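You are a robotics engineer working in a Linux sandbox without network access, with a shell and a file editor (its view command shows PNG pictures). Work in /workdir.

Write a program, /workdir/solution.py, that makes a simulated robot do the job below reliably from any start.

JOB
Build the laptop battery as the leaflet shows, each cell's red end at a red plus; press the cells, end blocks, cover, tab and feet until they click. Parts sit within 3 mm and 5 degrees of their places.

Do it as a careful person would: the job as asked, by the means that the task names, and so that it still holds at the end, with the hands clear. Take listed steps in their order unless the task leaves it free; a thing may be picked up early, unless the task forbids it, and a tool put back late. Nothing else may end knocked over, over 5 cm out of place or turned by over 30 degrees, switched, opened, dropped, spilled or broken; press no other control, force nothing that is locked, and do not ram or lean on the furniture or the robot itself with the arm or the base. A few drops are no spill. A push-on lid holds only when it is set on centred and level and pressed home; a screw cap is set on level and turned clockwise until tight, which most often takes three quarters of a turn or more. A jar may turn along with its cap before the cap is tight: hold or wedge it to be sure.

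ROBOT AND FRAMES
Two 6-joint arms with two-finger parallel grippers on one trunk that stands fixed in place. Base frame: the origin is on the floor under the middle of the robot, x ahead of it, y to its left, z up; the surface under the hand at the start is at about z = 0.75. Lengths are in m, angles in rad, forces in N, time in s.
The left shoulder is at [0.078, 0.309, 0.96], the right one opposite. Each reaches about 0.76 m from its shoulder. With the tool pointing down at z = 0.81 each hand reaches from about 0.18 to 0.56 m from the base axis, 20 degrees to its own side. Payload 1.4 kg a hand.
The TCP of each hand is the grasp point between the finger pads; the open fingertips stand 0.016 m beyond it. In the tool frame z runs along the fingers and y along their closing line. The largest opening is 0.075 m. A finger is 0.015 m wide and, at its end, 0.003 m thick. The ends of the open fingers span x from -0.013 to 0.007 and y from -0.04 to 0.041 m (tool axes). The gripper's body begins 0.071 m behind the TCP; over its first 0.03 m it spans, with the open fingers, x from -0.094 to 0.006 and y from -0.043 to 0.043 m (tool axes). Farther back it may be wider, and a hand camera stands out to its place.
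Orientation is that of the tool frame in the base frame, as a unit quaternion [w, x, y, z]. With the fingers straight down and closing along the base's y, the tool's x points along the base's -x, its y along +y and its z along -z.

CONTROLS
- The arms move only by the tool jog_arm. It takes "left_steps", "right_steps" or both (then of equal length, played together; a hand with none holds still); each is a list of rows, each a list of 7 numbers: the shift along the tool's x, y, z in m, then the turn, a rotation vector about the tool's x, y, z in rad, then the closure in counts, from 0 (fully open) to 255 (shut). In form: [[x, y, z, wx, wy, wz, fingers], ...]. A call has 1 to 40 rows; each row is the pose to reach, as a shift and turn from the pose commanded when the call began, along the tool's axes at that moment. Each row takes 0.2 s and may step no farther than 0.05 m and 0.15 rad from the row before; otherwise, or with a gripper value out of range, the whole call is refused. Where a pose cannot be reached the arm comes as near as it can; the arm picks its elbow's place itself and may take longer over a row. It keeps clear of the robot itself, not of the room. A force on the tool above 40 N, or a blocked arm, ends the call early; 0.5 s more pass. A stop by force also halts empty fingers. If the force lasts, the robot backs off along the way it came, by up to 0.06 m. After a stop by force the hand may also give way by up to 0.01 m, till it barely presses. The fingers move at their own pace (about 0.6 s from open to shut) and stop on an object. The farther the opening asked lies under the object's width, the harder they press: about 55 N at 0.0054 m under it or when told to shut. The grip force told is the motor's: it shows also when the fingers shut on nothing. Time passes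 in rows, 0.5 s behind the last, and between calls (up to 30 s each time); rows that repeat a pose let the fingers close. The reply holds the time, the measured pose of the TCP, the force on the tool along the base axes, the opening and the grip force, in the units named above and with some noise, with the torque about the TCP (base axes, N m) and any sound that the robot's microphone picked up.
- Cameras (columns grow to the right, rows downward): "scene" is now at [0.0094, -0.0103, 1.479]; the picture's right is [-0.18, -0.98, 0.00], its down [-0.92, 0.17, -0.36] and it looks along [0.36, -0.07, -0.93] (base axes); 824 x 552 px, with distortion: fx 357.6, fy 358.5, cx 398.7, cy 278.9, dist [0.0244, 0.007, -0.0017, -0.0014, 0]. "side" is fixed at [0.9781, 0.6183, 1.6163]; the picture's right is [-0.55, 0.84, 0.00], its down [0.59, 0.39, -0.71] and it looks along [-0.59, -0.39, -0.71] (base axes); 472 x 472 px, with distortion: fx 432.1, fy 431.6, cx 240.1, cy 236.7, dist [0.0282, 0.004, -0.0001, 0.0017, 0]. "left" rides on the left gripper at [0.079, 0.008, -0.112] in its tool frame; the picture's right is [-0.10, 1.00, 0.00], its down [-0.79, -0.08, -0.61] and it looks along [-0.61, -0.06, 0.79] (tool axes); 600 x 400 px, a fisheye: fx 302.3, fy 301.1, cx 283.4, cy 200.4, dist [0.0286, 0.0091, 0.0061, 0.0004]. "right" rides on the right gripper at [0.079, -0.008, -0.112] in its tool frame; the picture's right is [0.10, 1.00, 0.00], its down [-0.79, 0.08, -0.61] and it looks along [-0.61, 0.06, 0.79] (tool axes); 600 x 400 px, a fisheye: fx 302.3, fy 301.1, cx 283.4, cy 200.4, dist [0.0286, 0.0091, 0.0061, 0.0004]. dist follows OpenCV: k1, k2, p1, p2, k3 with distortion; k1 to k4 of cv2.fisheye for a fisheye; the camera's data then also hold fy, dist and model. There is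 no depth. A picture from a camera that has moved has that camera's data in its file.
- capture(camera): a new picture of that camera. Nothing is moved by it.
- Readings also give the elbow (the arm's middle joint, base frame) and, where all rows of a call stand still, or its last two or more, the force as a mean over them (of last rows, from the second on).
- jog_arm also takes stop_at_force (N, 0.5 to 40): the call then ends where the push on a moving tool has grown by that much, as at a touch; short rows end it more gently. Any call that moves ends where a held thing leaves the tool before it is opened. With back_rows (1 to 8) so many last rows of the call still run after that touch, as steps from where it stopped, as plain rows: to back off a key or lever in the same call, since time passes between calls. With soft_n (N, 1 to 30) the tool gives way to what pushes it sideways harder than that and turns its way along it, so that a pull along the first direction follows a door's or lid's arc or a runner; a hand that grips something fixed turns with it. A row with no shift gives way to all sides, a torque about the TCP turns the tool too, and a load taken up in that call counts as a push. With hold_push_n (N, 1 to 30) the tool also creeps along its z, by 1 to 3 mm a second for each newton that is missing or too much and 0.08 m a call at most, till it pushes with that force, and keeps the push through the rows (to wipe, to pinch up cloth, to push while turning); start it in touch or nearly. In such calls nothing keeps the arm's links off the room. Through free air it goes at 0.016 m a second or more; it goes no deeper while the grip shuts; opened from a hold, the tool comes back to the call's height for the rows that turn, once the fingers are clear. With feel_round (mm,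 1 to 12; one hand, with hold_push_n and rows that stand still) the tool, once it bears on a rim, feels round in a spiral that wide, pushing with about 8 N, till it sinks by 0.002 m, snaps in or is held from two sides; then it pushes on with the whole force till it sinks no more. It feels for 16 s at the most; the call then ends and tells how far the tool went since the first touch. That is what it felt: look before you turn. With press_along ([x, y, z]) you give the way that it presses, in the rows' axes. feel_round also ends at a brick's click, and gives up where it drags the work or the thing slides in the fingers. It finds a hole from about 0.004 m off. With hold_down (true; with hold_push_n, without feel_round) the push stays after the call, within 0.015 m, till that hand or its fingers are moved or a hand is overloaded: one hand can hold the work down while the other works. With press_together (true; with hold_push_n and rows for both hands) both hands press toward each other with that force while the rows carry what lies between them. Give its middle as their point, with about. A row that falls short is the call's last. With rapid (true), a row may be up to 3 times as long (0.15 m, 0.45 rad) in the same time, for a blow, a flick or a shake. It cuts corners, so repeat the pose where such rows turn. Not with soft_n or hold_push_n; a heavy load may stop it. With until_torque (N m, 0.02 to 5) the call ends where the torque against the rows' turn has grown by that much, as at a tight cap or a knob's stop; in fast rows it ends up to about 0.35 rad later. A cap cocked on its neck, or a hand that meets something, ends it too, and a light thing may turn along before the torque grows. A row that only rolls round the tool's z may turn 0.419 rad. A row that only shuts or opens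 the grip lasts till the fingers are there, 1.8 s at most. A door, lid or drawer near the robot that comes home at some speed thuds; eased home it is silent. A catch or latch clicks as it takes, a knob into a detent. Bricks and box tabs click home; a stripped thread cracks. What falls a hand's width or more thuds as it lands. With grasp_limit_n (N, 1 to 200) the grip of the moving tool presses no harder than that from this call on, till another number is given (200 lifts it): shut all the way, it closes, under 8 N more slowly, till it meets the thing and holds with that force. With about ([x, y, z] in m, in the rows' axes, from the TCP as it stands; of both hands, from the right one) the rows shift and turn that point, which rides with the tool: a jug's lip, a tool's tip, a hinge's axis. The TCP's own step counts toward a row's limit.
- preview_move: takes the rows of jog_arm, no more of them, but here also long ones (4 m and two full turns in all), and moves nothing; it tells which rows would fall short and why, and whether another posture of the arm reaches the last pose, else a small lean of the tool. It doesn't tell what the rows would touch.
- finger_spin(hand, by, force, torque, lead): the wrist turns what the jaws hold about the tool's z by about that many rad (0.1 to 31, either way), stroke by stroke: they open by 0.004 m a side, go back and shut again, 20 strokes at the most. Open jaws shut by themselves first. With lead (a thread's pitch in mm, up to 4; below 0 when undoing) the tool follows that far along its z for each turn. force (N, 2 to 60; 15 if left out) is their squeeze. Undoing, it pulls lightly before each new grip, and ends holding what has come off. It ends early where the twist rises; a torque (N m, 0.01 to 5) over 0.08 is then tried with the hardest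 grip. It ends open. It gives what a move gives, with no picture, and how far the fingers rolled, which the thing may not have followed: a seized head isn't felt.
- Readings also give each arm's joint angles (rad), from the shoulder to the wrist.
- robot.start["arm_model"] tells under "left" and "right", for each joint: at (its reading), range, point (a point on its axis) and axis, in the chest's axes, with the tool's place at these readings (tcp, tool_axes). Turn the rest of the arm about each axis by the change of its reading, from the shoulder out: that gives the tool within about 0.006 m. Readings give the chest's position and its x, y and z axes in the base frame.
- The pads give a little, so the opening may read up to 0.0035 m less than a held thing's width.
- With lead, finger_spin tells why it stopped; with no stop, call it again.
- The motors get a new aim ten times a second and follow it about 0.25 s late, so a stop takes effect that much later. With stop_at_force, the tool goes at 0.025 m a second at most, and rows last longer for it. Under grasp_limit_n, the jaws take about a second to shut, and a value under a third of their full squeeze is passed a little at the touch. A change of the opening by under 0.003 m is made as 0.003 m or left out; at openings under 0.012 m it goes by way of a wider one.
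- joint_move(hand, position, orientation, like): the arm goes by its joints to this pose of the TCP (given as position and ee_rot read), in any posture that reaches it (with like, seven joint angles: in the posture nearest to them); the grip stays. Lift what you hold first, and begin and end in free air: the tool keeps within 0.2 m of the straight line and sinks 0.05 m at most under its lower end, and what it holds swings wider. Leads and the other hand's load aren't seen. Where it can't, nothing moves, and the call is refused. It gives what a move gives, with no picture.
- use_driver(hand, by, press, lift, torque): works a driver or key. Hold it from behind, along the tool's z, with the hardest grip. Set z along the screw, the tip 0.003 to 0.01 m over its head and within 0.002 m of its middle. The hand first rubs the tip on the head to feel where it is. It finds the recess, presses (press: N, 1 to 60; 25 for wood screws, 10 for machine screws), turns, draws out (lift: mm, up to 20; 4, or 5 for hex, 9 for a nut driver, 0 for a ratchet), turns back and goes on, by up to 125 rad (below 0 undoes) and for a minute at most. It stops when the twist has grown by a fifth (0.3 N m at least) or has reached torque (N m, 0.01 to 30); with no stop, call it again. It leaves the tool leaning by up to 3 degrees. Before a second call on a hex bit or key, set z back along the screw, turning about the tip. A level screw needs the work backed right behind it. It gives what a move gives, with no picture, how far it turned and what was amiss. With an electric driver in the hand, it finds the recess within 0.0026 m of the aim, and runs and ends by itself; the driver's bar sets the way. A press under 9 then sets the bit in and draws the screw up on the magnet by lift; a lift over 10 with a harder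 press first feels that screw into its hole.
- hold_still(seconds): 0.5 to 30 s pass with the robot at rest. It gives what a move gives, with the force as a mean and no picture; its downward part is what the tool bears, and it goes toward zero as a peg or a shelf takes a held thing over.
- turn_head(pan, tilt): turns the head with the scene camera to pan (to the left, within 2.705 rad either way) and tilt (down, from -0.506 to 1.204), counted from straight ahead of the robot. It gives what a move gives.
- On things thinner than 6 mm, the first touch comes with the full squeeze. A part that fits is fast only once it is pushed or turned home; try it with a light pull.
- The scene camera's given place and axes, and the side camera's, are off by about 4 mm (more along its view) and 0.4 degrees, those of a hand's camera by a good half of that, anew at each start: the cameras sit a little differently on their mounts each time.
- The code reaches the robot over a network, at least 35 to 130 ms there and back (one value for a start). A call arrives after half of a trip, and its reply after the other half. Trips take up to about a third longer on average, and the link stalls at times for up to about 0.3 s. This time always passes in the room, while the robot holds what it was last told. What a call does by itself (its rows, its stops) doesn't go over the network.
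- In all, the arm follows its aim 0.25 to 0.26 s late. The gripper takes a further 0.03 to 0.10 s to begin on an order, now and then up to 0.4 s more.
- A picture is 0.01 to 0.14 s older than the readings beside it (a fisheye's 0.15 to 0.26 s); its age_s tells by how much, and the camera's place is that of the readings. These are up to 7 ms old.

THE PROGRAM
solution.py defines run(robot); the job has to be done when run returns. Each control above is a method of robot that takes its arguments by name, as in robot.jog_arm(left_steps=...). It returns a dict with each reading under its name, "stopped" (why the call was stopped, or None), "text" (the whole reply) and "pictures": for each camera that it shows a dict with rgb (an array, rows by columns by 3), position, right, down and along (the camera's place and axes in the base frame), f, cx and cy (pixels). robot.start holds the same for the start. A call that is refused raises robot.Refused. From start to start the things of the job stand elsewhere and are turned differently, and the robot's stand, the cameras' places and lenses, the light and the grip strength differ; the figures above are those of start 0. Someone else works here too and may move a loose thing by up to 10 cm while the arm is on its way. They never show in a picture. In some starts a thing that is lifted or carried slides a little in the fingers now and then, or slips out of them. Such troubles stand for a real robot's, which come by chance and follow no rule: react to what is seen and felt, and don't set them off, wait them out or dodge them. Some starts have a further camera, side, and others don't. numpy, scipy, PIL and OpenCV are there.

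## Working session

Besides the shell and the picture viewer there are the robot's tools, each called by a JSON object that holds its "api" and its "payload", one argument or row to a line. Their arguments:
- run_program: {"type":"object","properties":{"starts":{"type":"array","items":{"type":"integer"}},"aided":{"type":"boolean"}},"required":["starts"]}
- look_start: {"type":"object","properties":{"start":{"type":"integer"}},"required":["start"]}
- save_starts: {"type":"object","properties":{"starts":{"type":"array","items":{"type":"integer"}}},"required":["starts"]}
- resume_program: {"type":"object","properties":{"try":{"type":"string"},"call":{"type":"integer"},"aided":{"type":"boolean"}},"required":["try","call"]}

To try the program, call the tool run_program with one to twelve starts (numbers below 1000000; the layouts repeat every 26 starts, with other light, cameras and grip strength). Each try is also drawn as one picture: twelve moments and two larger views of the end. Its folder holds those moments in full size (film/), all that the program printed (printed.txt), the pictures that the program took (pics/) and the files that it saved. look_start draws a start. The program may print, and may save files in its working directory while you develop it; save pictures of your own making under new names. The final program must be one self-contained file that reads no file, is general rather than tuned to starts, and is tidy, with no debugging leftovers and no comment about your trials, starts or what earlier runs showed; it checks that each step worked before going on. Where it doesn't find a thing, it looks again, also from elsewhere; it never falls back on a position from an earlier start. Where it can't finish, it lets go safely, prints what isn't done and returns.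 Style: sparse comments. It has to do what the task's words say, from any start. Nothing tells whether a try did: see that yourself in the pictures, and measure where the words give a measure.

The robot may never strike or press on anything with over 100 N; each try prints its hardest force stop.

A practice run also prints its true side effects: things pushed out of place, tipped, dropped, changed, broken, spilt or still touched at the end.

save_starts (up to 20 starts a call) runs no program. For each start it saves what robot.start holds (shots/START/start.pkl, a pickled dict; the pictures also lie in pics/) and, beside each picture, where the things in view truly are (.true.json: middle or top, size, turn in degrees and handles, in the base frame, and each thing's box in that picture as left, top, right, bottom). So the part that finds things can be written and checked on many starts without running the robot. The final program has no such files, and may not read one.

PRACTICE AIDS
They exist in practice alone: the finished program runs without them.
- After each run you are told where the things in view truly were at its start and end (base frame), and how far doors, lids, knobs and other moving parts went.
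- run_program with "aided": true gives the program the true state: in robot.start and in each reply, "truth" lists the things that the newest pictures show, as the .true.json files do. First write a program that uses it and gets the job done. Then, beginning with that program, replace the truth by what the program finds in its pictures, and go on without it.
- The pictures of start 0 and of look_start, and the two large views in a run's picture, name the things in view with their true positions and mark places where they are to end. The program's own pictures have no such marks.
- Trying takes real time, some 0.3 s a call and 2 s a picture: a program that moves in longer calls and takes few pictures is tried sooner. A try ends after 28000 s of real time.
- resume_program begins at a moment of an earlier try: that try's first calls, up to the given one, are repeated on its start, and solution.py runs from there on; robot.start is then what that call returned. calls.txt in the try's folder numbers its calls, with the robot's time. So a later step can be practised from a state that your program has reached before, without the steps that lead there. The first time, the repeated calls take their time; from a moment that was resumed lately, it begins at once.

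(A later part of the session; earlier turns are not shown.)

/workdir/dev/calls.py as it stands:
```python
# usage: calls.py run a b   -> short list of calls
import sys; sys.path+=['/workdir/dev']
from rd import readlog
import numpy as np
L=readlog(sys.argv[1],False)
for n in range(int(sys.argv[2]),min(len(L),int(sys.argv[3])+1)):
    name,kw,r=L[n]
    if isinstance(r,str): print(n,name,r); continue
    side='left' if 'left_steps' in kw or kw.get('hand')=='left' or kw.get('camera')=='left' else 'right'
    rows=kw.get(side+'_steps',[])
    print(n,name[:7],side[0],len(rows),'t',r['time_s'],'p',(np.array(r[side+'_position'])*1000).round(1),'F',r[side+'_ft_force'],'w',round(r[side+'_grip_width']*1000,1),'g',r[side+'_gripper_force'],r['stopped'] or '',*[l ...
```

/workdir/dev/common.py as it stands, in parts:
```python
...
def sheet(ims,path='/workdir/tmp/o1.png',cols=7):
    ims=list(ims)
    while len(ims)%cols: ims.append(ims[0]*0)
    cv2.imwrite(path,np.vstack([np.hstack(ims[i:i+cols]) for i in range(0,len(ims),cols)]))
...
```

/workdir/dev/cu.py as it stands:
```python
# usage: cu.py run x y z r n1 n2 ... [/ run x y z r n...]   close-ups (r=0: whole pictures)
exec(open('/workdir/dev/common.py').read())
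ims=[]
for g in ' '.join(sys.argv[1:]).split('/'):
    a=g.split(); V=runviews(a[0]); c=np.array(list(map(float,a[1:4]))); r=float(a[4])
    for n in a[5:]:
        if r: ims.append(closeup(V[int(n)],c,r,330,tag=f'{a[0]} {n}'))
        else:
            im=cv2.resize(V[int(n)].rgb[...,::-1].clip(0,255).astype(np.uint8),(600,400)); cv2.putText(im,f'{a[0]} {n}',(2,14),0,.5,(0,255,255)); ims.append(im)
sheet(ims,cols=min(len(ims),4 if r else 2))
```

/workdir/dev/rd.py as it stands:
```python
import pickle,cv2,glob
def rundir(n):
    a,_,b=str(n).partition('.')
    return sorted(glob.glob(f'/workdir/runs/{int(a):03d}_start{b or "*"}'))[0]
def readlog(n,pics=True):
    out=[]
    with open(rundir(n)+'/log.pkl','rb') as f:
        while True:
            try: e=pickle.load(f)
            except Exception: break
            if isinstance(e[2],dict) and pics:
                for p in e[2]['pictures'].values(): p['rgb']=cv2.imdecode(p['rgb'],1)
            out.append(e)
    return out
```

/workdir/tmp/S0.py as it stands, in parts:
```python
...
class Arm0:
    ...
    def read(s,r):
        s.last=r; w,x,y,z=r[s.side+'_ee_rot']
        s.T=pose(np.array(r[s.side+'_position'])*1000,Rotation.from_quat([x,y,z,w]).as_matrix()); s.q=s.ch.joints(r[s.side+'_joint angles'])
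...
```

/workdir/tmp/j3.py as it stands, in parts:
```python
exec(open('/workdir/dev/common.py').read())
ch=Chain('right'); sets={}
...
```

View /workdir/tmp/o1.png

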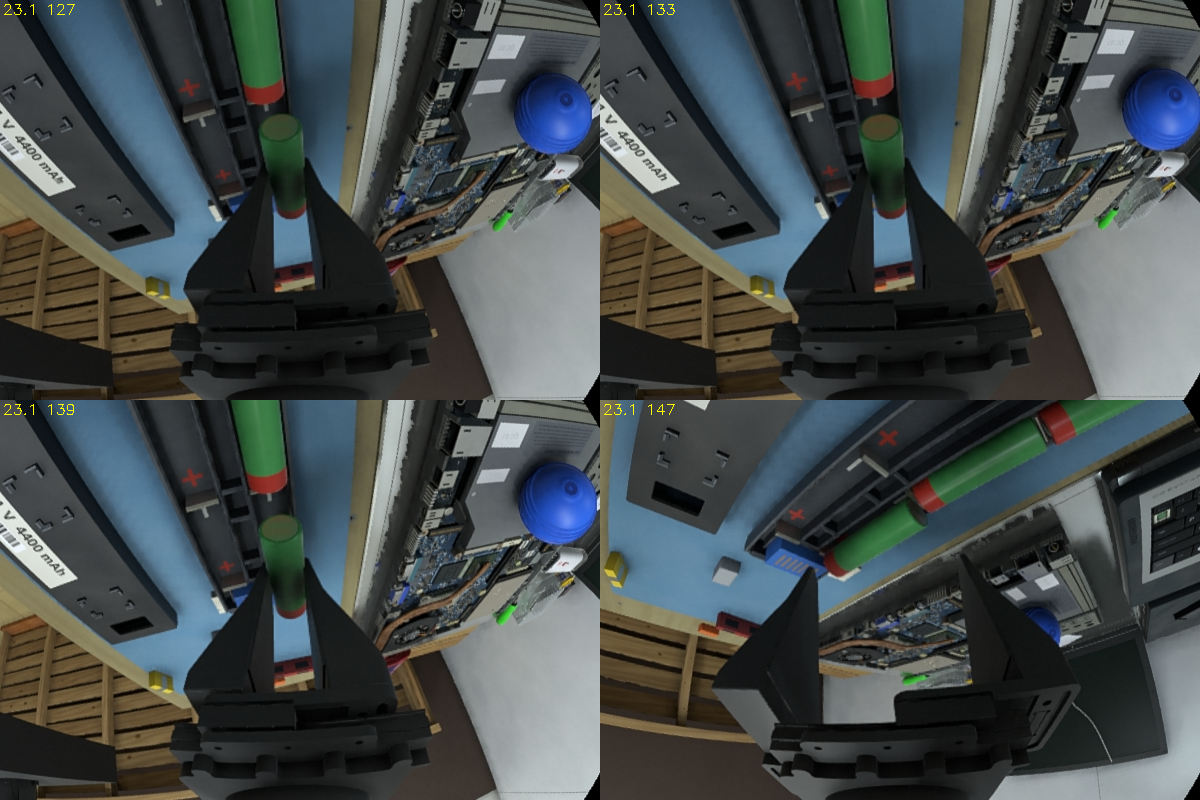

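```bash
cd /workdir && sed -i "s/    if isinstance(r,str): print(n,name,r); continue/    if isinstance(r,str) or 'time_s' not in r: print(n,name,r if isinstance(r,str) else ''); continue/" dev/calls.py && python3 dev/calls.py 23.1 127 147; grep -h "eased in" runs/023_*/dbg.txt | cut -d']' -f1-3 | tr '\n' ';' | cut -c1-3000
```

```text
127 capture 
128 jog_arm l 7 t 259.6 p [489.9 -69.5 810.6] F [7.2, -6.9, -1.5] w 16.8 g 38.6 
129 jog_arm l 15 t 263.3 p [488.9 -69.1 797. ] F [-10.7, 8.6, 3.7] w 16.8 g 39.3 
130 jog_arm l 4 t 264.7 p [484.9 -68.7 812. ] F [1.8, 0.2, -4.1] w 16.8 g 38.6 
131 jog_arm l 1 t 265.6 p [482.6 -66.4 818.9] F [-0.2, 0.4, -3.8] w 16.8 g 39.1 
132 jog_arm l 4 t 267.1 p [491.3 -65.8 812.4] F [-10.8, 7.9, -0.5] w 16.8 g 39.0 
133 capture 
134 jog_arm l 6 t 269.2 p [492.7 -63.5 808.3] F [-9.8, 10.9, -1.4] w 16.8 g 38.9 
135 jog_arm l 15 t 272.8 p [491.9 -68.8 796.8] F [5.3, -6.3, 6.4] w 16.8 g 38.9 
136 jog_arm l 3 t 274.1 p [484.9 -67.5 807.5] F [6.6, -5.0, -3.6] w 16.8 g 38.8 
137 jog_arm l 1 t 274.9 p [483.3 -66.1 818.8] F [0.2, 0.7, -4.1] w 16.8 g 38.5 
138 jog_arm l 4 t 276.4 p [490.9 -69.2 816.5] F [-6.9, 5.6, 0.5] w 16.8 g 38.5 
139 capture 
140 jog_arm l 6 t 278.7 p [490.8 -67.1 808. ] F [-10.9, 9.8, -0.5] w 16.8 g 39.3 
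141 jog_arm l 15 t 282.3 p [495.1 -68.5 794.2] F [2.1, -3.7, 4.2] w 16.8 g 38.6 
142 jog_arm l 1 t 283.2 p [495.2 -68.5 795. ] F [-1.0, 0.9, 2.0] w 16.8 g 38.6 
143 jog_arm l 2 t 284.4 p [499.  -69.1 796.5] F [-1.8, 0.6, 0.1] w 26.7 g 0.0 
144 jog_arm l 4 t 285.9 p [494.2 -67.9 818.5] F [9.6, -7.1, -2.4] w 26.7 g 0.2 
145 jog_arm l 1 t 287.2 p [497.1 -65.3 827.2] F [1.7, -0.6, -3.7] w 74.9 g 0.2 
146 jog_arm l 12 t 290.3 p [483.2 -62.8 826.1] F [7.7, -7.2, -1.1] w 74.9 g 0.1 
147 capture 
33 eased in [1.0 1.0] [-0.9 -1.5 -1.0 -0.2 0.0 -0.4] [;59 eased in [1.0 1.0] [1.5 -0.2 -0.2 0.2 -0.5 0.2] [;83 eased in [1.0 1.0] [-0.6 -1.4 0.9 -0.3 0.2 0.1] [;106 eased in [1.0 1.0] [-0.3 -0.8 -0.2 -0.3 -0.3 0.1] [;129 eased in [1.0 1.0] [-0.4 -3.5 0.5 -0.6 0.0 -0.0] [;135 eased in [-1.0 -1.0] [2.0 -2.7 0.4 -0.7 -0.1 -0.2] [;141 eased in [-1.0 1.0] [1.2 0.6 -2.2 0.3 0.6 -0.3] [;175 eased in [1.0 1.0] [-11.8 4.8 -0.6 0.5 2.4 0.7] [;181 eased in [-1.0 -1.0] [5.1 2.8 0.8 0.3 -0.8 -0.5] [;187 eased in [-1.0 1.0] [4.2 2.2 1.0 0.4 -0.6 -0.5] [;193 eased in [1.0 -1.0] [-15.4 4.8 0.2 1.1 3.0 1.1] [;223 eased in [1.0 1.0] [1.3 0.4 1.9 -0.1 0.1 -0.3] [;229 eased in [-1.0 -1.0] [1.4 -2.5 -1.1 -1.3 1.2 -0.2] [;235 eased in [-1.0 1.0] [1.5 -2.9 -2.2 -1.3 1.3 -0.3] [;241 eased in [1.0 -1.0] [-0.7 -4.4 -1.8 -1.0 -0.2 0.5] [;268 eased in [1.0 1.0] [0.0 -7.1 -2.1 -1.5 -0.7 0.6] [;274 eased in [-1.0 -1.0] [0.9 -2.1 -2.4 -0.9 0.7 -0.2] [;32 eased in [1.0 1.0] [-1.3 -0.4 -0.7 0.3 0.0 0.2] [;59 eased in [1.0 1.0] [1.2 -0.5 -0.0 0.1 -0.5 0.0] [;83 eased in [1.0 1.0] [-0.9 -0.6 -0.0 -0.2 -0.2 0.1] [;106 eased in [1.0 1.0] [-0.1 -0.4 -0.4 -0.1 -0.4 -0.1] [;129 eased in [1.0 1.0] [-0.0 -0.4 -0.1 -0.4 -0.4 -0.0] [;159 eased in [1.0 1.0] [-0.5 -0.3 -0.5 -0.2 -0.3 0.2] [;182 eased in [1.0 1.0] [0.1 -0.4 -0.8 -0.3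 -0.5 0.0] [;222 eased in [1.0 1.0] [0.0 -0.4 -0.3 -0.2 -0.3 -0.1] [;271 eased in [1.0 1.0] [2.6 2.9 5.1 -0.5 -0.0 -0.2] [;278 eased in [-1.0 -1.0] [0.9 1.8 -3.7 -1.5 1.1 0.2] [;304 eased in [1.0 1.0] [1.8 3.6 -0.4 -0.2 0.2 -0.0] [;311 eased in [-1.0 -1.0] [1.0 0.8 -3.1 -0.5 -0.6 -0.2] [;336 eased in [1.0 1.0] [1.9 2.2 0.7 -0.5 0.1 -0.1] [;342 eased in [-1.0 -1.0] [1.5 1.1 -0.2 -0.9 -0.1 -0.0] [;69 eased in [1.0 1.0] [-1.2 -1.1 -0.6 -0.2 0.3 0.1] [;94 eased in [1.0 1.0] [1.3 -0.8 -0.1 -0.2 -0.1 0.0] [;119 eased in [1.0 1.0] [-1.1 -0.5 -0.4 -0.1 0.1 0.0] [;142 eased in [1.0 1.0] [-0.1 -0.6 0.1 -0.2 -0.1 0.0] [;170 eased in [1.0 1.0] [-0.3 -0.6 -0.4 -0.0 -0.1 -0.1] [;196 eased in [1.0 1.0] [0.2 -0.4 -0.2 -0.3 -0.2 0.2] [;219 eased in [1.0 1.0] [0.2 -0.1 -0.9 -0.3 -0.1 -0.0] [;247 eased in [1.0 1.0] [-0.5 -1.1 -1.2 -0.5 -0.0 0.1] [;275 eased in [1.0 1.0] [-0.2 0.1 -2.5 0.0 0.2 -0.1] [;294 eased in [1.0 1.0] [0.4 -0.3 -2.9 -0.1 -0.1 0.0] [;314 eased in [1.0 1.0] [0.1 -0.7 3.3 -0.3 0.5 -0.0] [;320 eased in [-1.0 -1.0] [-0.1 -1.2 2.7 -0.9 0.1 -0.3] [;326 eased in [-1.0 1.0] [-0.3 -1.5 2.2 -1.0 0.2 -0.3] [;332 eased in [1.0 -1.0] [0.8 -1.1 2.2 -0.4 0.2 -0.2] [;357 eased in [1.0 1.0] [0.1 -1.1 3.0 -0.7 0.6 0.0] [;363 eased in [-1.0 -1.0] [0.4 -0.3 -0.7 -0.4 -0.5 -0.1] [;386 eased in [1.0 1.0] [-0.6 0.0 -0.5 0.5 -1.0 0.2] [;32 eased in [1.0 1.0] [1.0 -0.3 1.0 -0.2 -0.2 0.1] [;58 eased in [1.0 1.0] [0.3 -0.2 1.6 -0.0 -0.1 0.0] [;82 eased in [1.0 1.0] [-0.8 -0.5 -0.0 -0.1 0.1 0.3] [;105 eased in [1.0 1.0] [0.1 -0.4 -0.1 -0.1 -0.4 -0.2] [;128 eased in [1.0 1.0] [-0.3 -0.7 -0.5 -0.3 -0.3 0.2] [;155 eased in [1.0 1.0] [-0.7 -0.0 -0.3 -0.3 -0.3 0.2] [;181 eased in [1.0 1.0] [-0.
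```

```bash
cd /workdir && for s in 7 10 17; do echo "--- $s"; sed -n '/===== board/,$p' runs/023_start$s/dbg.txt | grep -v -e ' look ' -e width -e measure | cut -c1-170 | head -56; done
```

```text
--- 7
222 ===== board 
225 refine board 0.64/306 True [352.1 28.1 -1.0 -0.1 0.1 105.1] TRUE [351.2 29.9 -1.0] y105 t0
225 plan right 0.16 True take [352.2 27.6 17.6 -179.9 3.9 -74.9] leave [-30.5 -0.1 33.7 180.0 4.0 -0.1] 
228 refine board 0.59/348 True [352.4 28.3 -1.1 -0.1 -0.1 104.8] TRUE [351.2 29.9 -1.0] y105 t0
229 landed [-0.6 -0.1 1.6 0.2 -0.0 0.0] 
231 landed [-1.0 0.6 0.7 -0.1 -0.1 0.2] 
233 hold 0.56/316 [0.0 0.1 0.1 -0.1 -0.3 0.1] 8.00 
238 hold 0.60/319 0.61/318 [-0.0 -0.0 0.0 -0.1 0.1 0.1] 7.80 
240 eased in [1.0 1.0] [-0.7 -1.2 -2.9 -0.2 0.1 0.3] [] 
245 refine board 0.71/436 True [-31.1 -0.7 11.7 -0.4 -0.0 -179.7] TRUE [-31.6 -0.6 12.0] y-179 t0
245 in seat [-0.1 -0.3 -0.3 0.4 0.0 0.3] 
245 ===== cutout 
247 refine cutout 0.55/109 True [25.5 75.8 4.7 -11.2 -23.0 -62.0] TRUE [25.0 75.6 5.0] y-61 t26
249 refine cutout 0.47/168 True [25.2 75.8 4.7 12.0 22.6 118.5] TRUE [25.0 75.6 5.0] y-61 t26
249 plan right 1.54 True take [28.2 78.1 23.6 168.2 20.5 -70.3] leave [73.7 -0.4 33.0 -180.0 44.0 0.0] 
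252 refine cutout 0.53/112 True [25.3 75.6 4.7 12.0 22.9 118.9] TRUE [25.0 75.6 5.0] y-61 t26
253 landed [1.0 0.6 0.4 -0.1 -0.1 -0.1] 
255 hold 0.51/67 [-0.9 0.2 -0.2 -0.0 1.3 0.2] 8.00 
260 hold 0.45/53 0.44/54 [-0.1 -0.1 -0.0 -0.0 -0.2 0.0] 8.00 
262 eased in [1.0 1.0] [1.0 -0.0 -2.4 0.1 -0.3 -0.1] [] 
267 refine cutout 0.71/111 True [68.1 -0.4 11.4 -0.4 -0.1 -179.4] TRUE [67.8 0.1 12.0] y1 t0
267 in seat [0.6 0.2 -0.6 0.3 0.1 0.6] 
267 ===== cover 
269 refine cover 0.76/531 True [8.4 -97.9 6.6 0.4 -0.1 0.0] TRUE [0.1 -98.2 8.0] y0 t0
269 plan right 0.00 True take [8.4 -98.0 19.8 -179.6 -0.1 0.0] leave [-0.5 -0.7 32.1 -180.0 -0.0 0.1] 
272 refine cover 0.64/727 True [8.5 -97.9 6.7 0.4 -0.1 -0.1] TRUE [0.1 -98.2 8.0] y0 t0
273 landed [-0.6 -0.1 0.7 0.0 0.0 0.1] 
275 hold 0.60/629 [0.1 0.1 -0.3 -0.0 0.1 0.2] 58.50 
279 hold 0.61/631 0.79/606 [-8.5 -0.0 0.0 -0.2 -0.0 0.0] 58.50 
281 eased in [1.0 1.0] [0.5 1.1 0.3 0.3 0.1 0.1] [] 
286 refine cover 0.63/994 True [-0.6 0.1 18.5 0.1 -0.0 0.0] TRUE [-0.5 0.1 20.0] y0 t0
286 in seat [-0.1 0.6 1.1 0.1 -0.0 0.0] 
288 touch [0.5 -0.9 1.2 -0.1 -0.2 0.0] 
289 press 14 [0.2 -0.2 -0.8 -0.0 -0.1 0.0] ['heard: snap'] 
290 ===== left foot 
292 refine foot 0.49/94 True [286.0 -130.9 5.4 0.5 -0.1 -169.8] TRUE [285.9 -129.4 5.0] y-170 t0
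292 plan right 0.07 True take [284.3 -131.0 20.1 -179.5 11.9 -169.7] leave [-81.1 -0.5 45.5 -180.0 12.0 -0.0] 
295 refine foot 0.52/116 True [286.1 -131.2 5.3 0.5 -0.3 -170.5] TRUE [285.9 -129.4 5.0] y-170 t0
296 landed [0.5 -0.3 -0.2 0.2 0.0 -0.6] 
298 hold 0.46/80 [0.0 0.0 0.5 0.1 -0.1 -0.1] 25.10 
303 hold 0.39/41 0.34/107 [0.4 0.0 0.1 -0.0 -1.6 0.1] 25.10 
305 eased in [1.0 1.0] [0.7 0.5 -0.6 -0.1 -0.6 -0.2] [] 
310 refine foot 0.93/73 True [-82.4 -0.0 29.5 -2.9 -3.7 0.1] TRUE [-81.8 0.0 31.0] y-1 t0
310 in seat [-0.2 0.2 0.1 -2.9 -3.7 -0.0] 
312 touch [1.3 0.3 0.3 -0.2 -0.4 -0.0] 
313 press 14 [0.7 0.3 -0.8 -0.0 -0.1 -0.2] ['heard: snap'] 
314 ===== right foot 
316 refine foot 0.42/104 True [78.2 81.2 -4.5 -0.2 -0.6 -73.0] TRUE [77.7 81.2 -5.0] y107 t0
316 plan right 1.19 True take [79.9 75.5 9.5 179.7 39.4 -73.2] leave [88.4 -0.2 44.9 -180.0 40.0 0.0] 
319 refine foot 0.54/57 False [78.6 79.8 -4.7 -0.1 -1.1 -71.9] TRUE [77.7 81.2 -5.0] y107 t0
319 TROUBLE the foot has been moved 
322 refine foot 0.43/101 True [78.5 81.2 -4.5 -0.2 -0.5 -73.0] TRUE [77.7 81.2 -5.0] y107 t0
322 plan right 1.23 True take [80.2 75.6 9.5 179.7 39.5 -73.1] leave [88.6 -0.3 44.9 -180.0 40.0 -0.0] 
325 refine foot 0.50/61 False [78.4 79.9 -4.7 -0.1 -1.0 -72.9] TRUE [77.7 81.2 -5.0] y107 t0
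325 TROUBLE the foot has been moved 
328 refine foot 0.43/105 True [78.8 81.2 -4.5 -0.2 -0.6 -72.9] TRUE [77.7 81.2 -5.0] y107 t0
--- 10
233 ===== board 
236 refine board 0.43/184 True [334.6 -157.2 6.0 9.6 6.3 57.9] TRUE [351.6 -132.5 -1.0] y57 t0
238 refine board 0.47/527 True [352.9 -133.2 4.1 4.9 4.0 58.8] TRUE [351.6 -132.5 -1.0] y57 t0
238 plan right 0.74 True take [352.6 -136.9 23.4 174.4 27.8 -124.2] leave [-26.1 -0.3 34.1 180.0 32.0 -0.1] 
241 refine board 0.42/464 True [350.1 -136.3 3.9 3.9 2.8 57.7] TRUE [351.6 -132.5 -1.0] y57 t0
242 landed [6.4 5.3 0.6 0.3 -0.4 -0.7] 
244 landed [5.8 5.7 1.5 0.9 -0.5 -0.6] 
246 landed [5.3 3.0 0.1 0.2 -0.3 -0.7] 
248 landed [3.8 2.7 0.2 0.2 -0.3 -0.2] 
249 TROUBLE something is in the way of the right hand 
252 refine board 0.61/247 True [351.2 -132.4 4.4 7.3 4.1 57.7] TRUE [352.6 -132.6 -1.0] y57 t0
254 refine board 0.53/533 True [352.2 -130.7 -1.1 1.6 -0.1 57.1] TRUE [352.6 -132.6 -1.0] y57 t0
254 plan right 0.73 True take [350.1 -135.1 18.0 178.1 32.1 -123.9] leave [-26.0 -0.3 34.1 180.0 32.0 -0.1] 
257 refine board 0.55/350 True [353.4 -130.9 -1.2 1.2 -0.1 57.0] TRUE [352.6 -132.6 -1.0] y57 t0
258 landed [3.5 -1.3 -1.5 -0.6 -0.2 -0.4] 
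260 landed [2.5 1.3 -0.1 -0.1 -0.4 -0.3] 
262 landed [1.9 0.8 -0.2 0.2 -0.2 -0.3] 
264 hold 0.49/262 [-0.4 -0.2 0.2 -0.3 -0.0 0.5] 8.00 
269 hold 0.54/265 0.54/264 [0.1 0.1 -0.1 0.1 0.0 0.1] 8.00 
271 eased in [1.0 1.0] [2.6 2.9 5.1 -0.5 -0.0 -0.2] [] 
276 hold 0.52/258 0.55/260 [0.1 0.1 -0.2 -0.0 0.3 -0.2] 8.00 
278 eased in [-1.0 -1.0] [0.9 1.8 -3.7 -1.5 1.1 0.2] [] 
283 refine board 0.65/421 True [-29.9 0.2 11.5 -0.6 -0.3 -179.9] TRUE [-29.0 -0.4 12.0] y-180 t0
283 in seat [0.3 -0.2 -0.5 0.6 0.3 0.2] 
283 ===== cutout 
285 refine cutout 0.59/155 True [50.4 -166.9 -1.1 -1.0 0.1 -158.2] TRUE [50.4 -166.8 -1.0] y-158 t0
285 plan right 0.28 True take [51.3 -169.3 18.2 -179.8 17.0 -68.1] leave [67.8 -1.9 34.4 -180.0 16.0 -90.0] 
288 refine cutout 0.54/167 True [50.1 -166.7 -1.1 -1.4 0.1 -158.5] TRUE [50.4 -166.8 -1.0] y-158 t0
289 landed [4.0 -1.2 5.9 -0.9 0.0 0.3] 
291 landed [4.1 -1.9 -3.3 -0.4 -0.3 -0.0] 
293 landed [4.0 -0.8 -2.7 -0.1 -0.5 -0.1] 
295 landed [2.1 -0.5 -1.4 -0.0 -0.2 -0.0] 
297 hold 0.40/136 [-0.2 0.4 -0.0 -0.1 -0.5 0.4] 29.60 
302 hold 0.36/132 0.37/133 [0.0 -0.1 0.0 -0.1 -0.6 0.2] 29.60 
304 eased in [1.0 1.0] [1.8 3.6 -0.4 -0.2 0.2 -0.0] [] 
309 hold 0.45/136 0.46/133 [1.5 -0.2 0.6 0.0 -0.9 -0.1] 29.30 
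311 eased in [-1.0 -1.0] [1.0 0.8 -3.1 -0.5 -0.6 -0.2] [] 
316 refine cutout 0.66/115 True [68.8 0.3 11.4 -0.1 -0.4 -178.2] TRUE [69.2 0.4 12.0] y-179 t0
316 in seat [0.5 -0.2 -0.6 0.1 0.4 1.8] 
316 ===== cover 
318 refine cover 0.68/688 True [0.4 -98.0 6.7 0.0 0.0 0.0] TRUE [-0.0 -98.1 8.0] y0 t0
318 plan right 0.42 True take [4.5 -98.0 20.8 -180.0 28.0 0.0] leave [4.5 0.5 33.1 -180.0 28.0 0.0] 
321 refine cover 0.85/782 True [0.1 -98.1 6.7 0.1 -0.1 -0.0] TRUE [-0.0 -98.1 8.0] y0 t0
322 landed [4.3 -0.2 -1.8 -0.5 -0.6 -0.4] 
324 landed [3.6 0.8 -1.7 -0.4 -0.5 -0.5] 
326 landed [3.2 1.1 -1.2 -0.4 -0.5 -0.5] 
328 landed [3.9 0.4 -2.2 -0.4 -0.5 -0.5] 
330 hold 0.79/816 [0.1 -0.0 -0.2 -0.0 -0.1 -0.5] 58.50 
334 hold 0.77/817 0.77/820 [0.0 0.0 -0.0 0.0 -0.0 -0.0] 58.50 
336 eased in [1.0 1.0] [1.9 2.2 0.7 -0.5 0.1 -0.1] [] 
340 hold 0.79/817 0.79/818 [-0.0 -0.0 -0.0 0.1 -0.2 -0.0] 58.50 
342 eased in [-1.0 -1.0] [1.5 1.1 -0.2 -0.9 -0.1 -0.0] [] 
347 refine cover 0.69/1160 True [-0.5 0.8 18.8 0.1 -0.1 0.1] TRUE [1.1 1.0 20.0] y0 t0
347 in seat [-0.7 0.2 1.4 0.1 -0.1 0.0] 
349 touch [6.3 2.2 -0.6 0.0 -0.9 0.2] 
350 press 14 [0.2 0.8 -0.9 -0.8 -0.2 -0.1] ['heard: snap'] 
--- 17
260 ===== board 
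263 refine board 0.79/310 True [261.0 0.0 9.0 -0.0 0.2 102.3] TRUE [261.4 -0.6 9.0] y102 t0
263 plan right 0.74 True take [262.0 -4.5 28.1 -180.0 31.8 -77.7] leave [-26.2 -0.4 34.1 180.0 32.0 -0.1] 
265 refine board 0.69/321 True [261.2 0.2 8.9 0.1 -0.1 102.3] TRUE [261.4 -0.6 9.0] y102 t0
266 landed [0.1 1.4 1.2 0.1 0.0 0.2] 
268 hold 0.66/275 [-0.1 -0.0 0.2 -0.2 0.1 0.2] 7.60 
273 hold 0.60/279 0.62/287 [-0.0 0.1 0.1 -0.1 0.0 0.2] 7.60 
275 eased in [1.0 1.0] [-0.2 0.1 -2.5 0.0 0.2 -0.1] [] 
280 refine board 0.66/449 True [-31.1 -0.2 11.4 -1.3 -0.1 179.9] TRUE [-30.0 -0.4 12.0] y-180 t0
280 in seat [-0.3 0.1 -0.6 1.3 0.1 -0.2] 
280 ===== cutout 
282 refine cutout 0.68/116 True [53.9 56.1 8.9 0.5 0.3 -54.7] TRUE [55.1 56.2 9.0] y-55 t0
282 plan right 0.47 True take [55.9 53.0 28.3 -179.5 24.3 -54.5] leave [70.7 -0.2 34.3 -180.0 24.0 0.1] 
284 refine cutout 0.59/120 True [54.0 56.1 8.9 0.0 0.3 -54.5] TRUE [55.1 56.2 9.0] y-55 t0
285 landed [0.4 1.3 0.1 0.0 0.2 0.2] 
287 hold 0.62/61 [-0.8 0.0 0.0 -0.1 0.6 -0.0] 7.90 
292 hold 0.58/61 0.59/59 [0.2 0.0 0.1 0.1 0.2 -0.0] 7.90 
294 eased in [1.0 1.0] [0.4 -0.3 -2.9 -0.1 -0.1 0.0] [] 
300 refine cutout 0.67/122 True [67.1 -1.6 12.9 -1.2 1.5 0.3] TRUE [69.0 -3.6 16.0] y-1 t3
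300 in seat [-0.1 -0.5 0.9 -1.2 1.4 0.7] 
300 ===== cover 
302 refine cover 0.68/774 True [-0.0 -98.2 6.5 -0.2 -0.1 -0.1] TRUE [-0.0 -98.1 8.0] y0 t0
302 plan right 0.41 True take [4.1 -98.1 20.7 179.8 27.9 -0.2] leave [3.3 -0.8 33.0 -180.0 28.0 -0.3] 
305 refine cover 0.84/772 True [1.8 -98.1 6.4 -0.1 -0.0 -0.1] TRUE [-0.0 -98.1 8.0] y0 t0
306 landed [1.0 1.6 0.8 0.2 0.2 -0.2] 
308 hold 0.80/823 [-0.8 0.0 0.2 -0.1 0.0 -0.3] 58.10 
312 hold 0.79/805 0.79/799 [-0.1 0.0 0.1 0.0 -0.0 -0.0] 58.10 
314 eased in [1.0 1.0] [0.1 -0.7 3.3 -0.3 0.5 -0.0] [] 
318 hold 0.79/809 0.79/817 [0.1 0.0 -0.1 0.0 1.9 0.1] 58.10 
320 eased in [-1.0 -1.0] [-0.1 -1.2 2.7 -0.9 0.1 -0.3] [] 
324 hold 0.78/836 0.78/834 [-0.0 0.0 -0.1 -0.0 1.3 0.0] 58.10 
326 eased in [-1.0 1.0] [-0.3 -1.5 2.2 -1.0 0.2 -0.3] [] 
330 hold 0.76/844 0.76/851 [0.0 0.0 -0.2 -0.0 1.4 0.0] 58.10 
332 eased in [1.0 -1.0] [0.8 -1.1 2.2 -0.4 0.2 -0.2] [] 
336 hold 0.75/835 0.75/835 [0.0 0.0 -0.2 -0.1 1.5 0.1] 58.10 
336 TROUBLE the cover does not go in 
339 hold 0.73/850 0.73/857 [0.1 -0.0 -0.0 -0.1 -0.1 0.0] 58.10 
340 set down [0.9 -2.6 0.4 -0.4 -0.1 0.1] 
345 refine cover 0.67/748 True [1.3 -100.8 6.6 -0.2 -0.1 -0.1] TRUE [0.9 -100.1 8.0] y0 t0
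345 plan right 0.42 True take [5.4 -100.7 20.8 179.8 27.9 -0.2] leave [3.6 0.1 33.1 -180.0 28.0 -0.3] 
348 refine cover 0.84/787 True [1.3 -100.5 6.6 -0.1 -0.1 -0.1] TRUE [0.9 -100.1 8.0] y0 t0
349 landed [0.7 0.9 1.3 0.5 0.2 0.1] 
351 hold 0.80/813 [-0.3 0.1 0.0 -0.0 -0.0 0.0] 58.10 
355 hold 0.80/809 0.80/811 [-0.0 0.0 0.1 0.0 -0.0 -0.0] 58.10 
357 eased in [1.0 1.0] [0.1 -1.1 3.0 -0.7 0.6 0.0] [] 
361 hold 0.79/813 0.79/811 [0.0 0.0 -0.1 -0.0 2.0 0.0] 58.10 
363 eased in [-1.0 -1.0] [0.4 -0.3 -0.7 -0.4 -0.5 -0.1] [] 
368 refine cover 0.65/1019 True [-1.2 0.7 18.6 0.2 -0.0 -0.1] TRUE [0.1 1.0 20.0] y0 t0
368 in seat [-1.2 0.1 1.2 0.2 -0.0 -0.2] 
370 touch [2.0 -2.1 -0.3 -0.4 -0.4 0.0] 
371 press 14 [0.1 -0.0 -1.0 -0.1 -0.0 -0.1] ['heard: snap'] 
372 ===== left foot 
374 refine foot 0.47/93 True [360.9 -69.7 -4.6 0.8 0.0 176.0] TRUE [360.9 -70.9 -5.0] y-4 t0
374 plan right 0.79 True take [360.5 -75.5 9.5 -180.0 39.2 -94.0] leave [-82.3 -5.5 44.9 -180.0 40.0 -90.0] 
377 refine foot 0.38/105 True [360.7 -70.0 -4.8 1.4 0.0 177.5] TRUE [360.9 -70.9 -5.0] y-4 t0
378 landed [-1.1 0.5 0.3 0.1 0.0 0.2] 
```

```bash
cd /workdir && sed -n '/===== left foot/,$p' runs/023_start10/dbg.txt | cut -c1-170 | head -18; sed -n '/===== right foot/,$p' runs/023_start17/dbg.txt | cut -c1-170 | head -14; grep -e 'look r' -e landed -e plan -e touch runs/023_start10/dbg.txt | cut -c1-60 | head -70 | paste - - ; python3 dev/calls.py 23.17 292 300; python3 dev/cu.py 23.10 0 0 0 0 236 238 / 23.17 0 0 0 0 300 / 23.7 0 0 0 0 319
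```

```text
351 ===== left foot 
353 look r 0.77/236 0.73/373 [-0.7 -0.2 -0.2 -0.0 0.1 0.1] 
353 measure foot 1.11 True [166.4 9.8 5.5 0.0 0.0 -166.8] TRUE [166.8 9.3 5.0] y15 t0
353 refine foot 0.59/91 True [166.8 10.0 5.4 0.8 -0.1 -165.6] TRUE [166.8 9.3 5.0] y15 t0
353 plan right 0.76 True take [168.1 5.0 19.8 179.9 35.2 -75.7] leave [-82.1 -4.8 45.2 -180.0 36.0 -90.0] 
356 look r 0.67/142 0.65/288 [-0.1 0.8 0.4 0.1 0.0 -0.0] 
356 refine foot 0.53/96 True [166.8 9.4 5.2 1.0 -0.2 -165.0] TRUE [166.8 9.3 5.0] y15 t0
357 landed [2.8 1.1 -0.2 0.3 -0.4 0.5] 
359 landed [2.1 1.1 -0.1 0.2 -0.1 0.2] 
360 width 14.80 16.00 
361 look r 0.69/143 0.70/228 [-0.1 0.2 0.0 0.1 -0.1 0.1] 
361 hold 0.40/56 [-0.2 -0.1 0.0 0.0 0.4 -0.0] 14.80 
365 look r 0.87/431 0.67/383 [-0.9 -0.4 0.1 0.1 0.1 0.0] 
365 hold 0.31/64 0.47/71 [-0.0 -0.0 -1.4 -0.0 -48.8 0.0] 14.80 
365 TROUBLE the right hand cannot reach 
365 TROUBLE the right hand cannot reach 
365 TROUBLE the right hand cannot reach 
365 TROUBLE the right hand cannot reach 
396 ===== right foot 
399 look r 0.75/140 0.64/35 [-0.5 -1.0 0.5 -0.1 0.2 0.0] 
399 measure foot 1.02 True [359.8 -18.8 -4.5 0.0 0.0 141.1] TRUE [360.5 -20.8 -5.0] y140 t0
399 refine foot 0.53/112 True [360.1 -18.9 -4.6 0.7 1.3 139.8] TRUE [360.5 -20.8 -5.0] y140 t0
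399 plan right 0.09 True take [358.8 -19.9 10.2 -178.7 11.3 -129.9] leave [81.6 -1.6 45.7 180.0 12.0 -90.1] 
402 look r 0.77/79 0.00/0 [-0.3 0.1 0.0 0.0 0.0 0.0] 
402 refine foot 0.59/95 True [360.1 -19.1 -4.7 1.1 1.1 138.8] TRUE [360.5 -20.8 -5.0] y140 t0
403 landed [-0.2 -0.3 0.5 0.2 -0.1 0.1] 
404 width 15.20 16.00 
405 look r 0.73/87 0.00/0 [0.0 -0.2 -0.2 -0.0 -0.0 -0.0] 
405 hold 0.46/68 [0.1 -0.1 0.4 0.0 -0.2 -0.0] 15.20 
409 look r 0.69/160 0.72/512 [-0.1 -0.6 0.4 0.0 -0.0 0.1] 
409 hold 0.34/33 0.70/46 [2.2 0.1 0.2 0.0 -24.1 0.1] 15.20 
409 TROUBLE the right hand cannot reach 
13 look r 0.73/239 0.69/390 [-4.8 4.0 1.5 2.6 3.0 -2.4] 	15 look r 0.83/175 0.68/349 [0.8 -0.5 -0.3 -0.1 -0.1 0.1] 
17 look r 0.74/146 0.81/987 [0.3 -0.1 0.2 0.2 -0.3 0.1] 	19 look r 0.80/202 0.78/461 [0.0 -0.4 0.6 0.1 0.0 0.1] 
19 plan right 1.57 True take [250.5 -1.9 22.4 -179.8 39.9 -1	22 look r 0.57/91 0.69/146 [-0.4 1.2 -0.3 0.0 0.3 -0.1] 
23 landed [-0.2 0.1 0.6 0.3 0.1 -0.1] 	25 look r 0.65/161 0.62/141 [0.3 -0.1 0.3 0.2 0.0 0.1] 
30 look r 0.57/101 0.55/470 [0.1 2.0 -0.6 0.3 -0.0 0.2] 	40 touch [-1.6 -1.9 0.7 -0.2 0.2 0.1] 
46 look r 0.56/181 0.78/109 [0.0 -0.8 -0.3 -0.1 0.0 -0.1] 	46 plan right 0.03 True take [353.2 -25.0 12.9 179.9 8.0 -20
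49 look r 0.69/156 0.00/0 [0.4 0.1 -0.0 0.0 0.0 0.0] 	50 landed [-1.0 1.0 0.6 0.1 0.0 0.3] 
52 look r 0.65/149 0.00/0 [-0.1 -0.2 -0.1 -0.0 0.0 -0.1] 	57 look r 0.79/190 0.65/323 [0.2 0.0 0.6 0.0 0.0 0.2] 
64 look r 0.63/218 0.74/790 [-0.1 -0.6 -0.5 -0.1 -0.1 0.0] 	66 touch [0.4 -2.6 0.1 -0.4 -0.0 0.1] 
71 plan left 0.06 True take [-182.7 -39.9 21.0 180.0 -0.6 -1	75 landed [0.2 0.9 0.6 0.2 -0.1 -0.3] 
90 touch [-0.7 -2.9 -2.1 -0.6 0.4 -0.1] 	94 plan left 0.19 True take [-184.9 18.0 22.1 -180.0 15.4 -1
98 landed [-0.6 0.0 0.6 0.2 -0.1 0.3] 	113 touch [-0.4 -3.3 -1.3 -0.6 0.4 -0.2] 
117 plan left 0.50 True take [-282.7 -98.2 22.0 180.0 27.5 -	121 landed [-0.4 -0.3 0.3 0.0 -0.1 -0.1] 
136 touch [-2.8 -2.4 -2.3 -0.6 0.7 0.1] 	146 plan left 0.00 True take [-277.8 -39.9 20.9 -180.0 0.2 0
150 landed [-0.2 0.9 -0.1 -0.3 0.1 0.2] 	166 touch [-1.0 -2.7 -2.5 -0.4 0.3 0.0] 
170 plan left 0.43 True take [-181.2 -97.5 21.3 180.0 4.5 0.	174 landed [-0.1 -0.9 -0.7 0.1 0.1 0.2] 
189 touch [-1.3 -3.1 -3.5 -0.6 0.5 -0.2] 	193 plan left 3.15 False take [-292.4 47.2 21.9 173.8 11.4 -
197 landed [0.8 0.3 0.6 0.1 0.1 -0.1] 	210 plan left 0.30 True take [-280.2 -40.1 22.1 180.0 19.5 -
214 landed [-0.3 0.8 0.7 -0.1 -0.1 -0.3] 	229 touch [-2.0 -3.7 -4.6 -0.6 0.6 -0.2] 
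236 look r 0.47/303 0.72/156 [-0.2 0.2 0.1 0.0 0.0 -0.1] 	238 look r 0.64/182 0.00/0 [0.1 -0.3 -0.1 -0.0 0.0 -0.2] 
238 plan right 0.74 True take [352.6 -136.9 23.4 174.4 27.8 	241 look r 0.56/132 0.65/24 [-0.4 0.9 0.8 0.1 -0.1 0.2] 
242 landed [6.4 5.3 0.6 0.3 -0.4 -0.7] 	244 landed [5.8 5.7 1.5 0.9 -0.5 -0.6] 
246 landed [5.3 3.0 0.1 0.2 -0.3 -0.7] 	248 landed [3.8 2.7 0.2 0.2 -0.3 -0.2] 
252 look r 0.53/263 0.73/150 [1.7 0.3 -0.1 0.1 -0.2 -0.3] 	254 look r 0.63/279 0.00/0 [0.1 -0.2 -0.1 -0.1 -0.0 0.1] 
254 plan right 0.73 True take [350.1 -135.1 18.0 178.1 32.1 	257 look r 0.58/189 0.00/0 [0.6 0.5 0.1 0.1 -0.0 -0.1] 
258 landed [3.5 -1.3 -1.5 -0.6 -0.2 -0.4] 	260 landed [2.5 1.3 -0.1 -0.1 -0.4 -0.3] 
262 landed [1.9 0.8 -0.2 0.2 -0.2 -0.3] 	264 look r 0.51/182 0.00/0 [0.4 0.3 0.2 0.1 0.0 0.0] 
269 look r 0.68/82 0.57/390 [0.3 0.8 -0.0 0.1 -0.1 -0.1] 	276 look r 0.66/72 0.60/353 [0.2 -0.5 -0.6 -0.1 -0.1 0.0] 
283 look r 0.72/274 0.69/793 [0.0 -0.5 -0.4 -0.1 -0.0 -0.1] 	285 look r 0.86/242 0.65/248 [-0.5 0.6 0.2 0.1 0.0 -0.0] 
285 plan right 0.28 True take [51.3 -169.3 18.2 -179.8 17.0 	288 look r 0.71/459 0.56/155 [-0.2 0.2 0.1 -0.0 0.1 -0.0] 
289 landed [4.0 -1.2 5.9 -0.9 0.0 0.3] 	291 landed [4.1 -1.9 -3.3 -0.4 -0.3 -0.0] 
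293 landed [4.0 -0.8 -2.7 -0.1 -0.5 -0.1] 	295 landed [2.1 -0.5 -1.4 -0.0 -0.2 -0.0] 
297 look r 0.68/442 0.56/105 [-0.2 -0.1 -0.0 -0.0 0.1 -0.0] 	302 look r 0.73/190 0.67/977 [0.3 0.1 0.7 0.1 0.0 -0.1] 
309 look r 0.69/196 0.66/974 [0.0 -0.6 -0.6 -0.1 -0.1 -0.0] 	316 look r 0.73/341 0.59/739 [0.3 -0.1 -0.5 -0.1 -0.1 0.0] 
318 look r 0.67/294 0.63/744 [0.5 -0.4 -0.2 -0.1 -0.1 0.1] 	318 plan right 0.42 True take [4.5 -98.0 20.8 -180.0 28.0 0.
292 capture 
293 jog_arm r 9 t 576.9 p [472. -60. 807.] F [8.6, 4.0, -1.9] w 7.9 g 41.1 
294 jog_arm r 15 t 580.4 p [476.  -61.5 789. ] F [-9.2, -3.3, 0.4] w 7.9 g 40.7 
295 jog_arm r 1 t 581.2 p [475.4 -60.8 789.2] F [-0.5, 0.2, -0.3] w 7.9 g 41.0 
296 jog_arm r 2 t 582.2 p [475.9 -61.  789.2] F [-1.6, 0.1, 1.1] w 11.6 g 0.0 
297 jog_arm r 4 t 583.5 p [473.7 -61.3 804.9] F [0.3, 1.2, -6.8] w 11.9 g 0.0 
298 jog_arm r 1 t 584.3 p [478.9 -61.  819.3] F [-1.1, -0.3, -3.3] w 74.6 g 0.0 
299 jog_arm r 15 t 587.9 p [474.8 -57.8 823.2] F [-10.0, -7.0, -0.3] w 74.6 g 0.0 
300 capture 
```

View /workdir/tmp/o1.png

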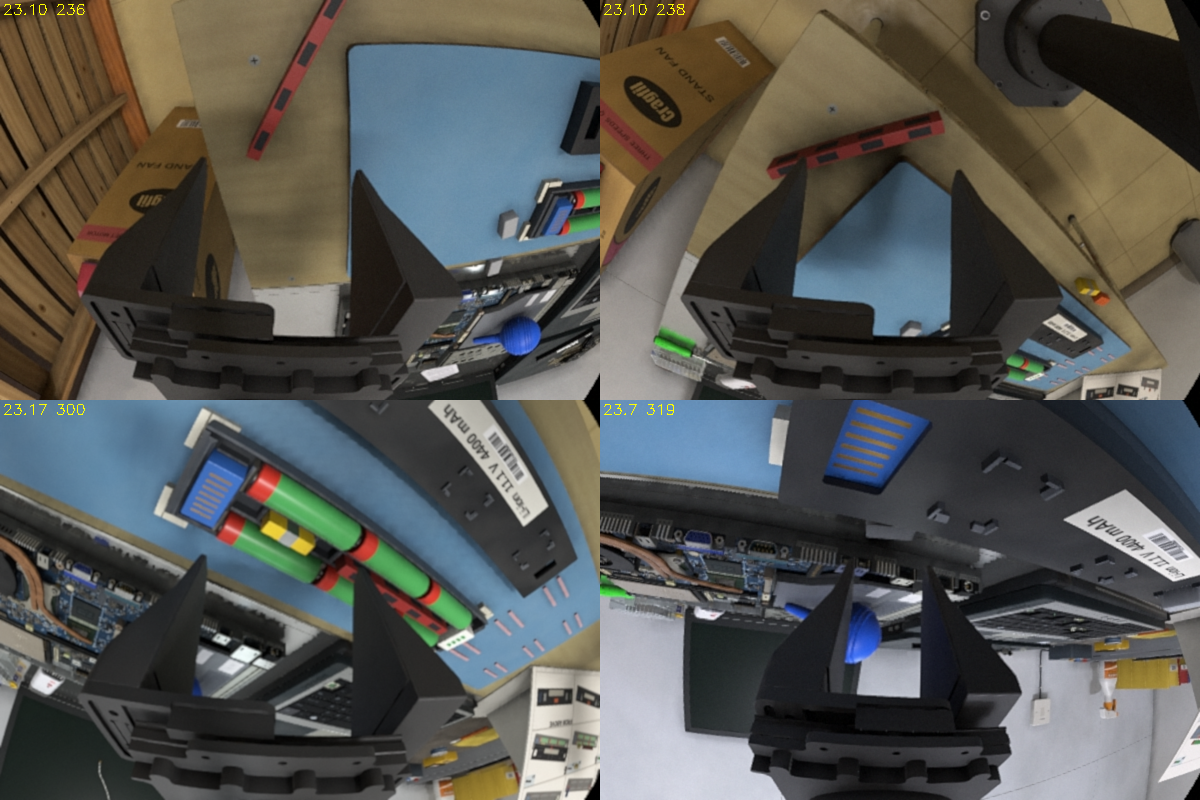

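```bash
cd /workdir
cat > dev/hp.py <<'EOF'
# hand pictures cropped at the fingers: hp.py run n... / run n...
exec(open('/workdir/dev/common.py').read())
ims=[]
for g in ' '.join(sys.argv[1:]).split('/'):
    a=g.split(); L=readlog(a[0])
    for n in a[1:]:
        im=list(L[int(n)][2]['pictures'].values())[0]['rgb'][100:250,210:360,::-1]; im=cv2.resize(im,(300,300),interpolation=cv2.INTER_CUBIC); cv2.putText(im,f'{a[0]} {n}',(2,14),0,.5,(0,255,255)); ims.append(im)
sheet(ims,cols=min(len(ims),4))
EOF
python3 dev/hp.py 23.10 361 365 / 23.17 405 409 380 384 / 23.7 298 303
```

```text
(no output)
```

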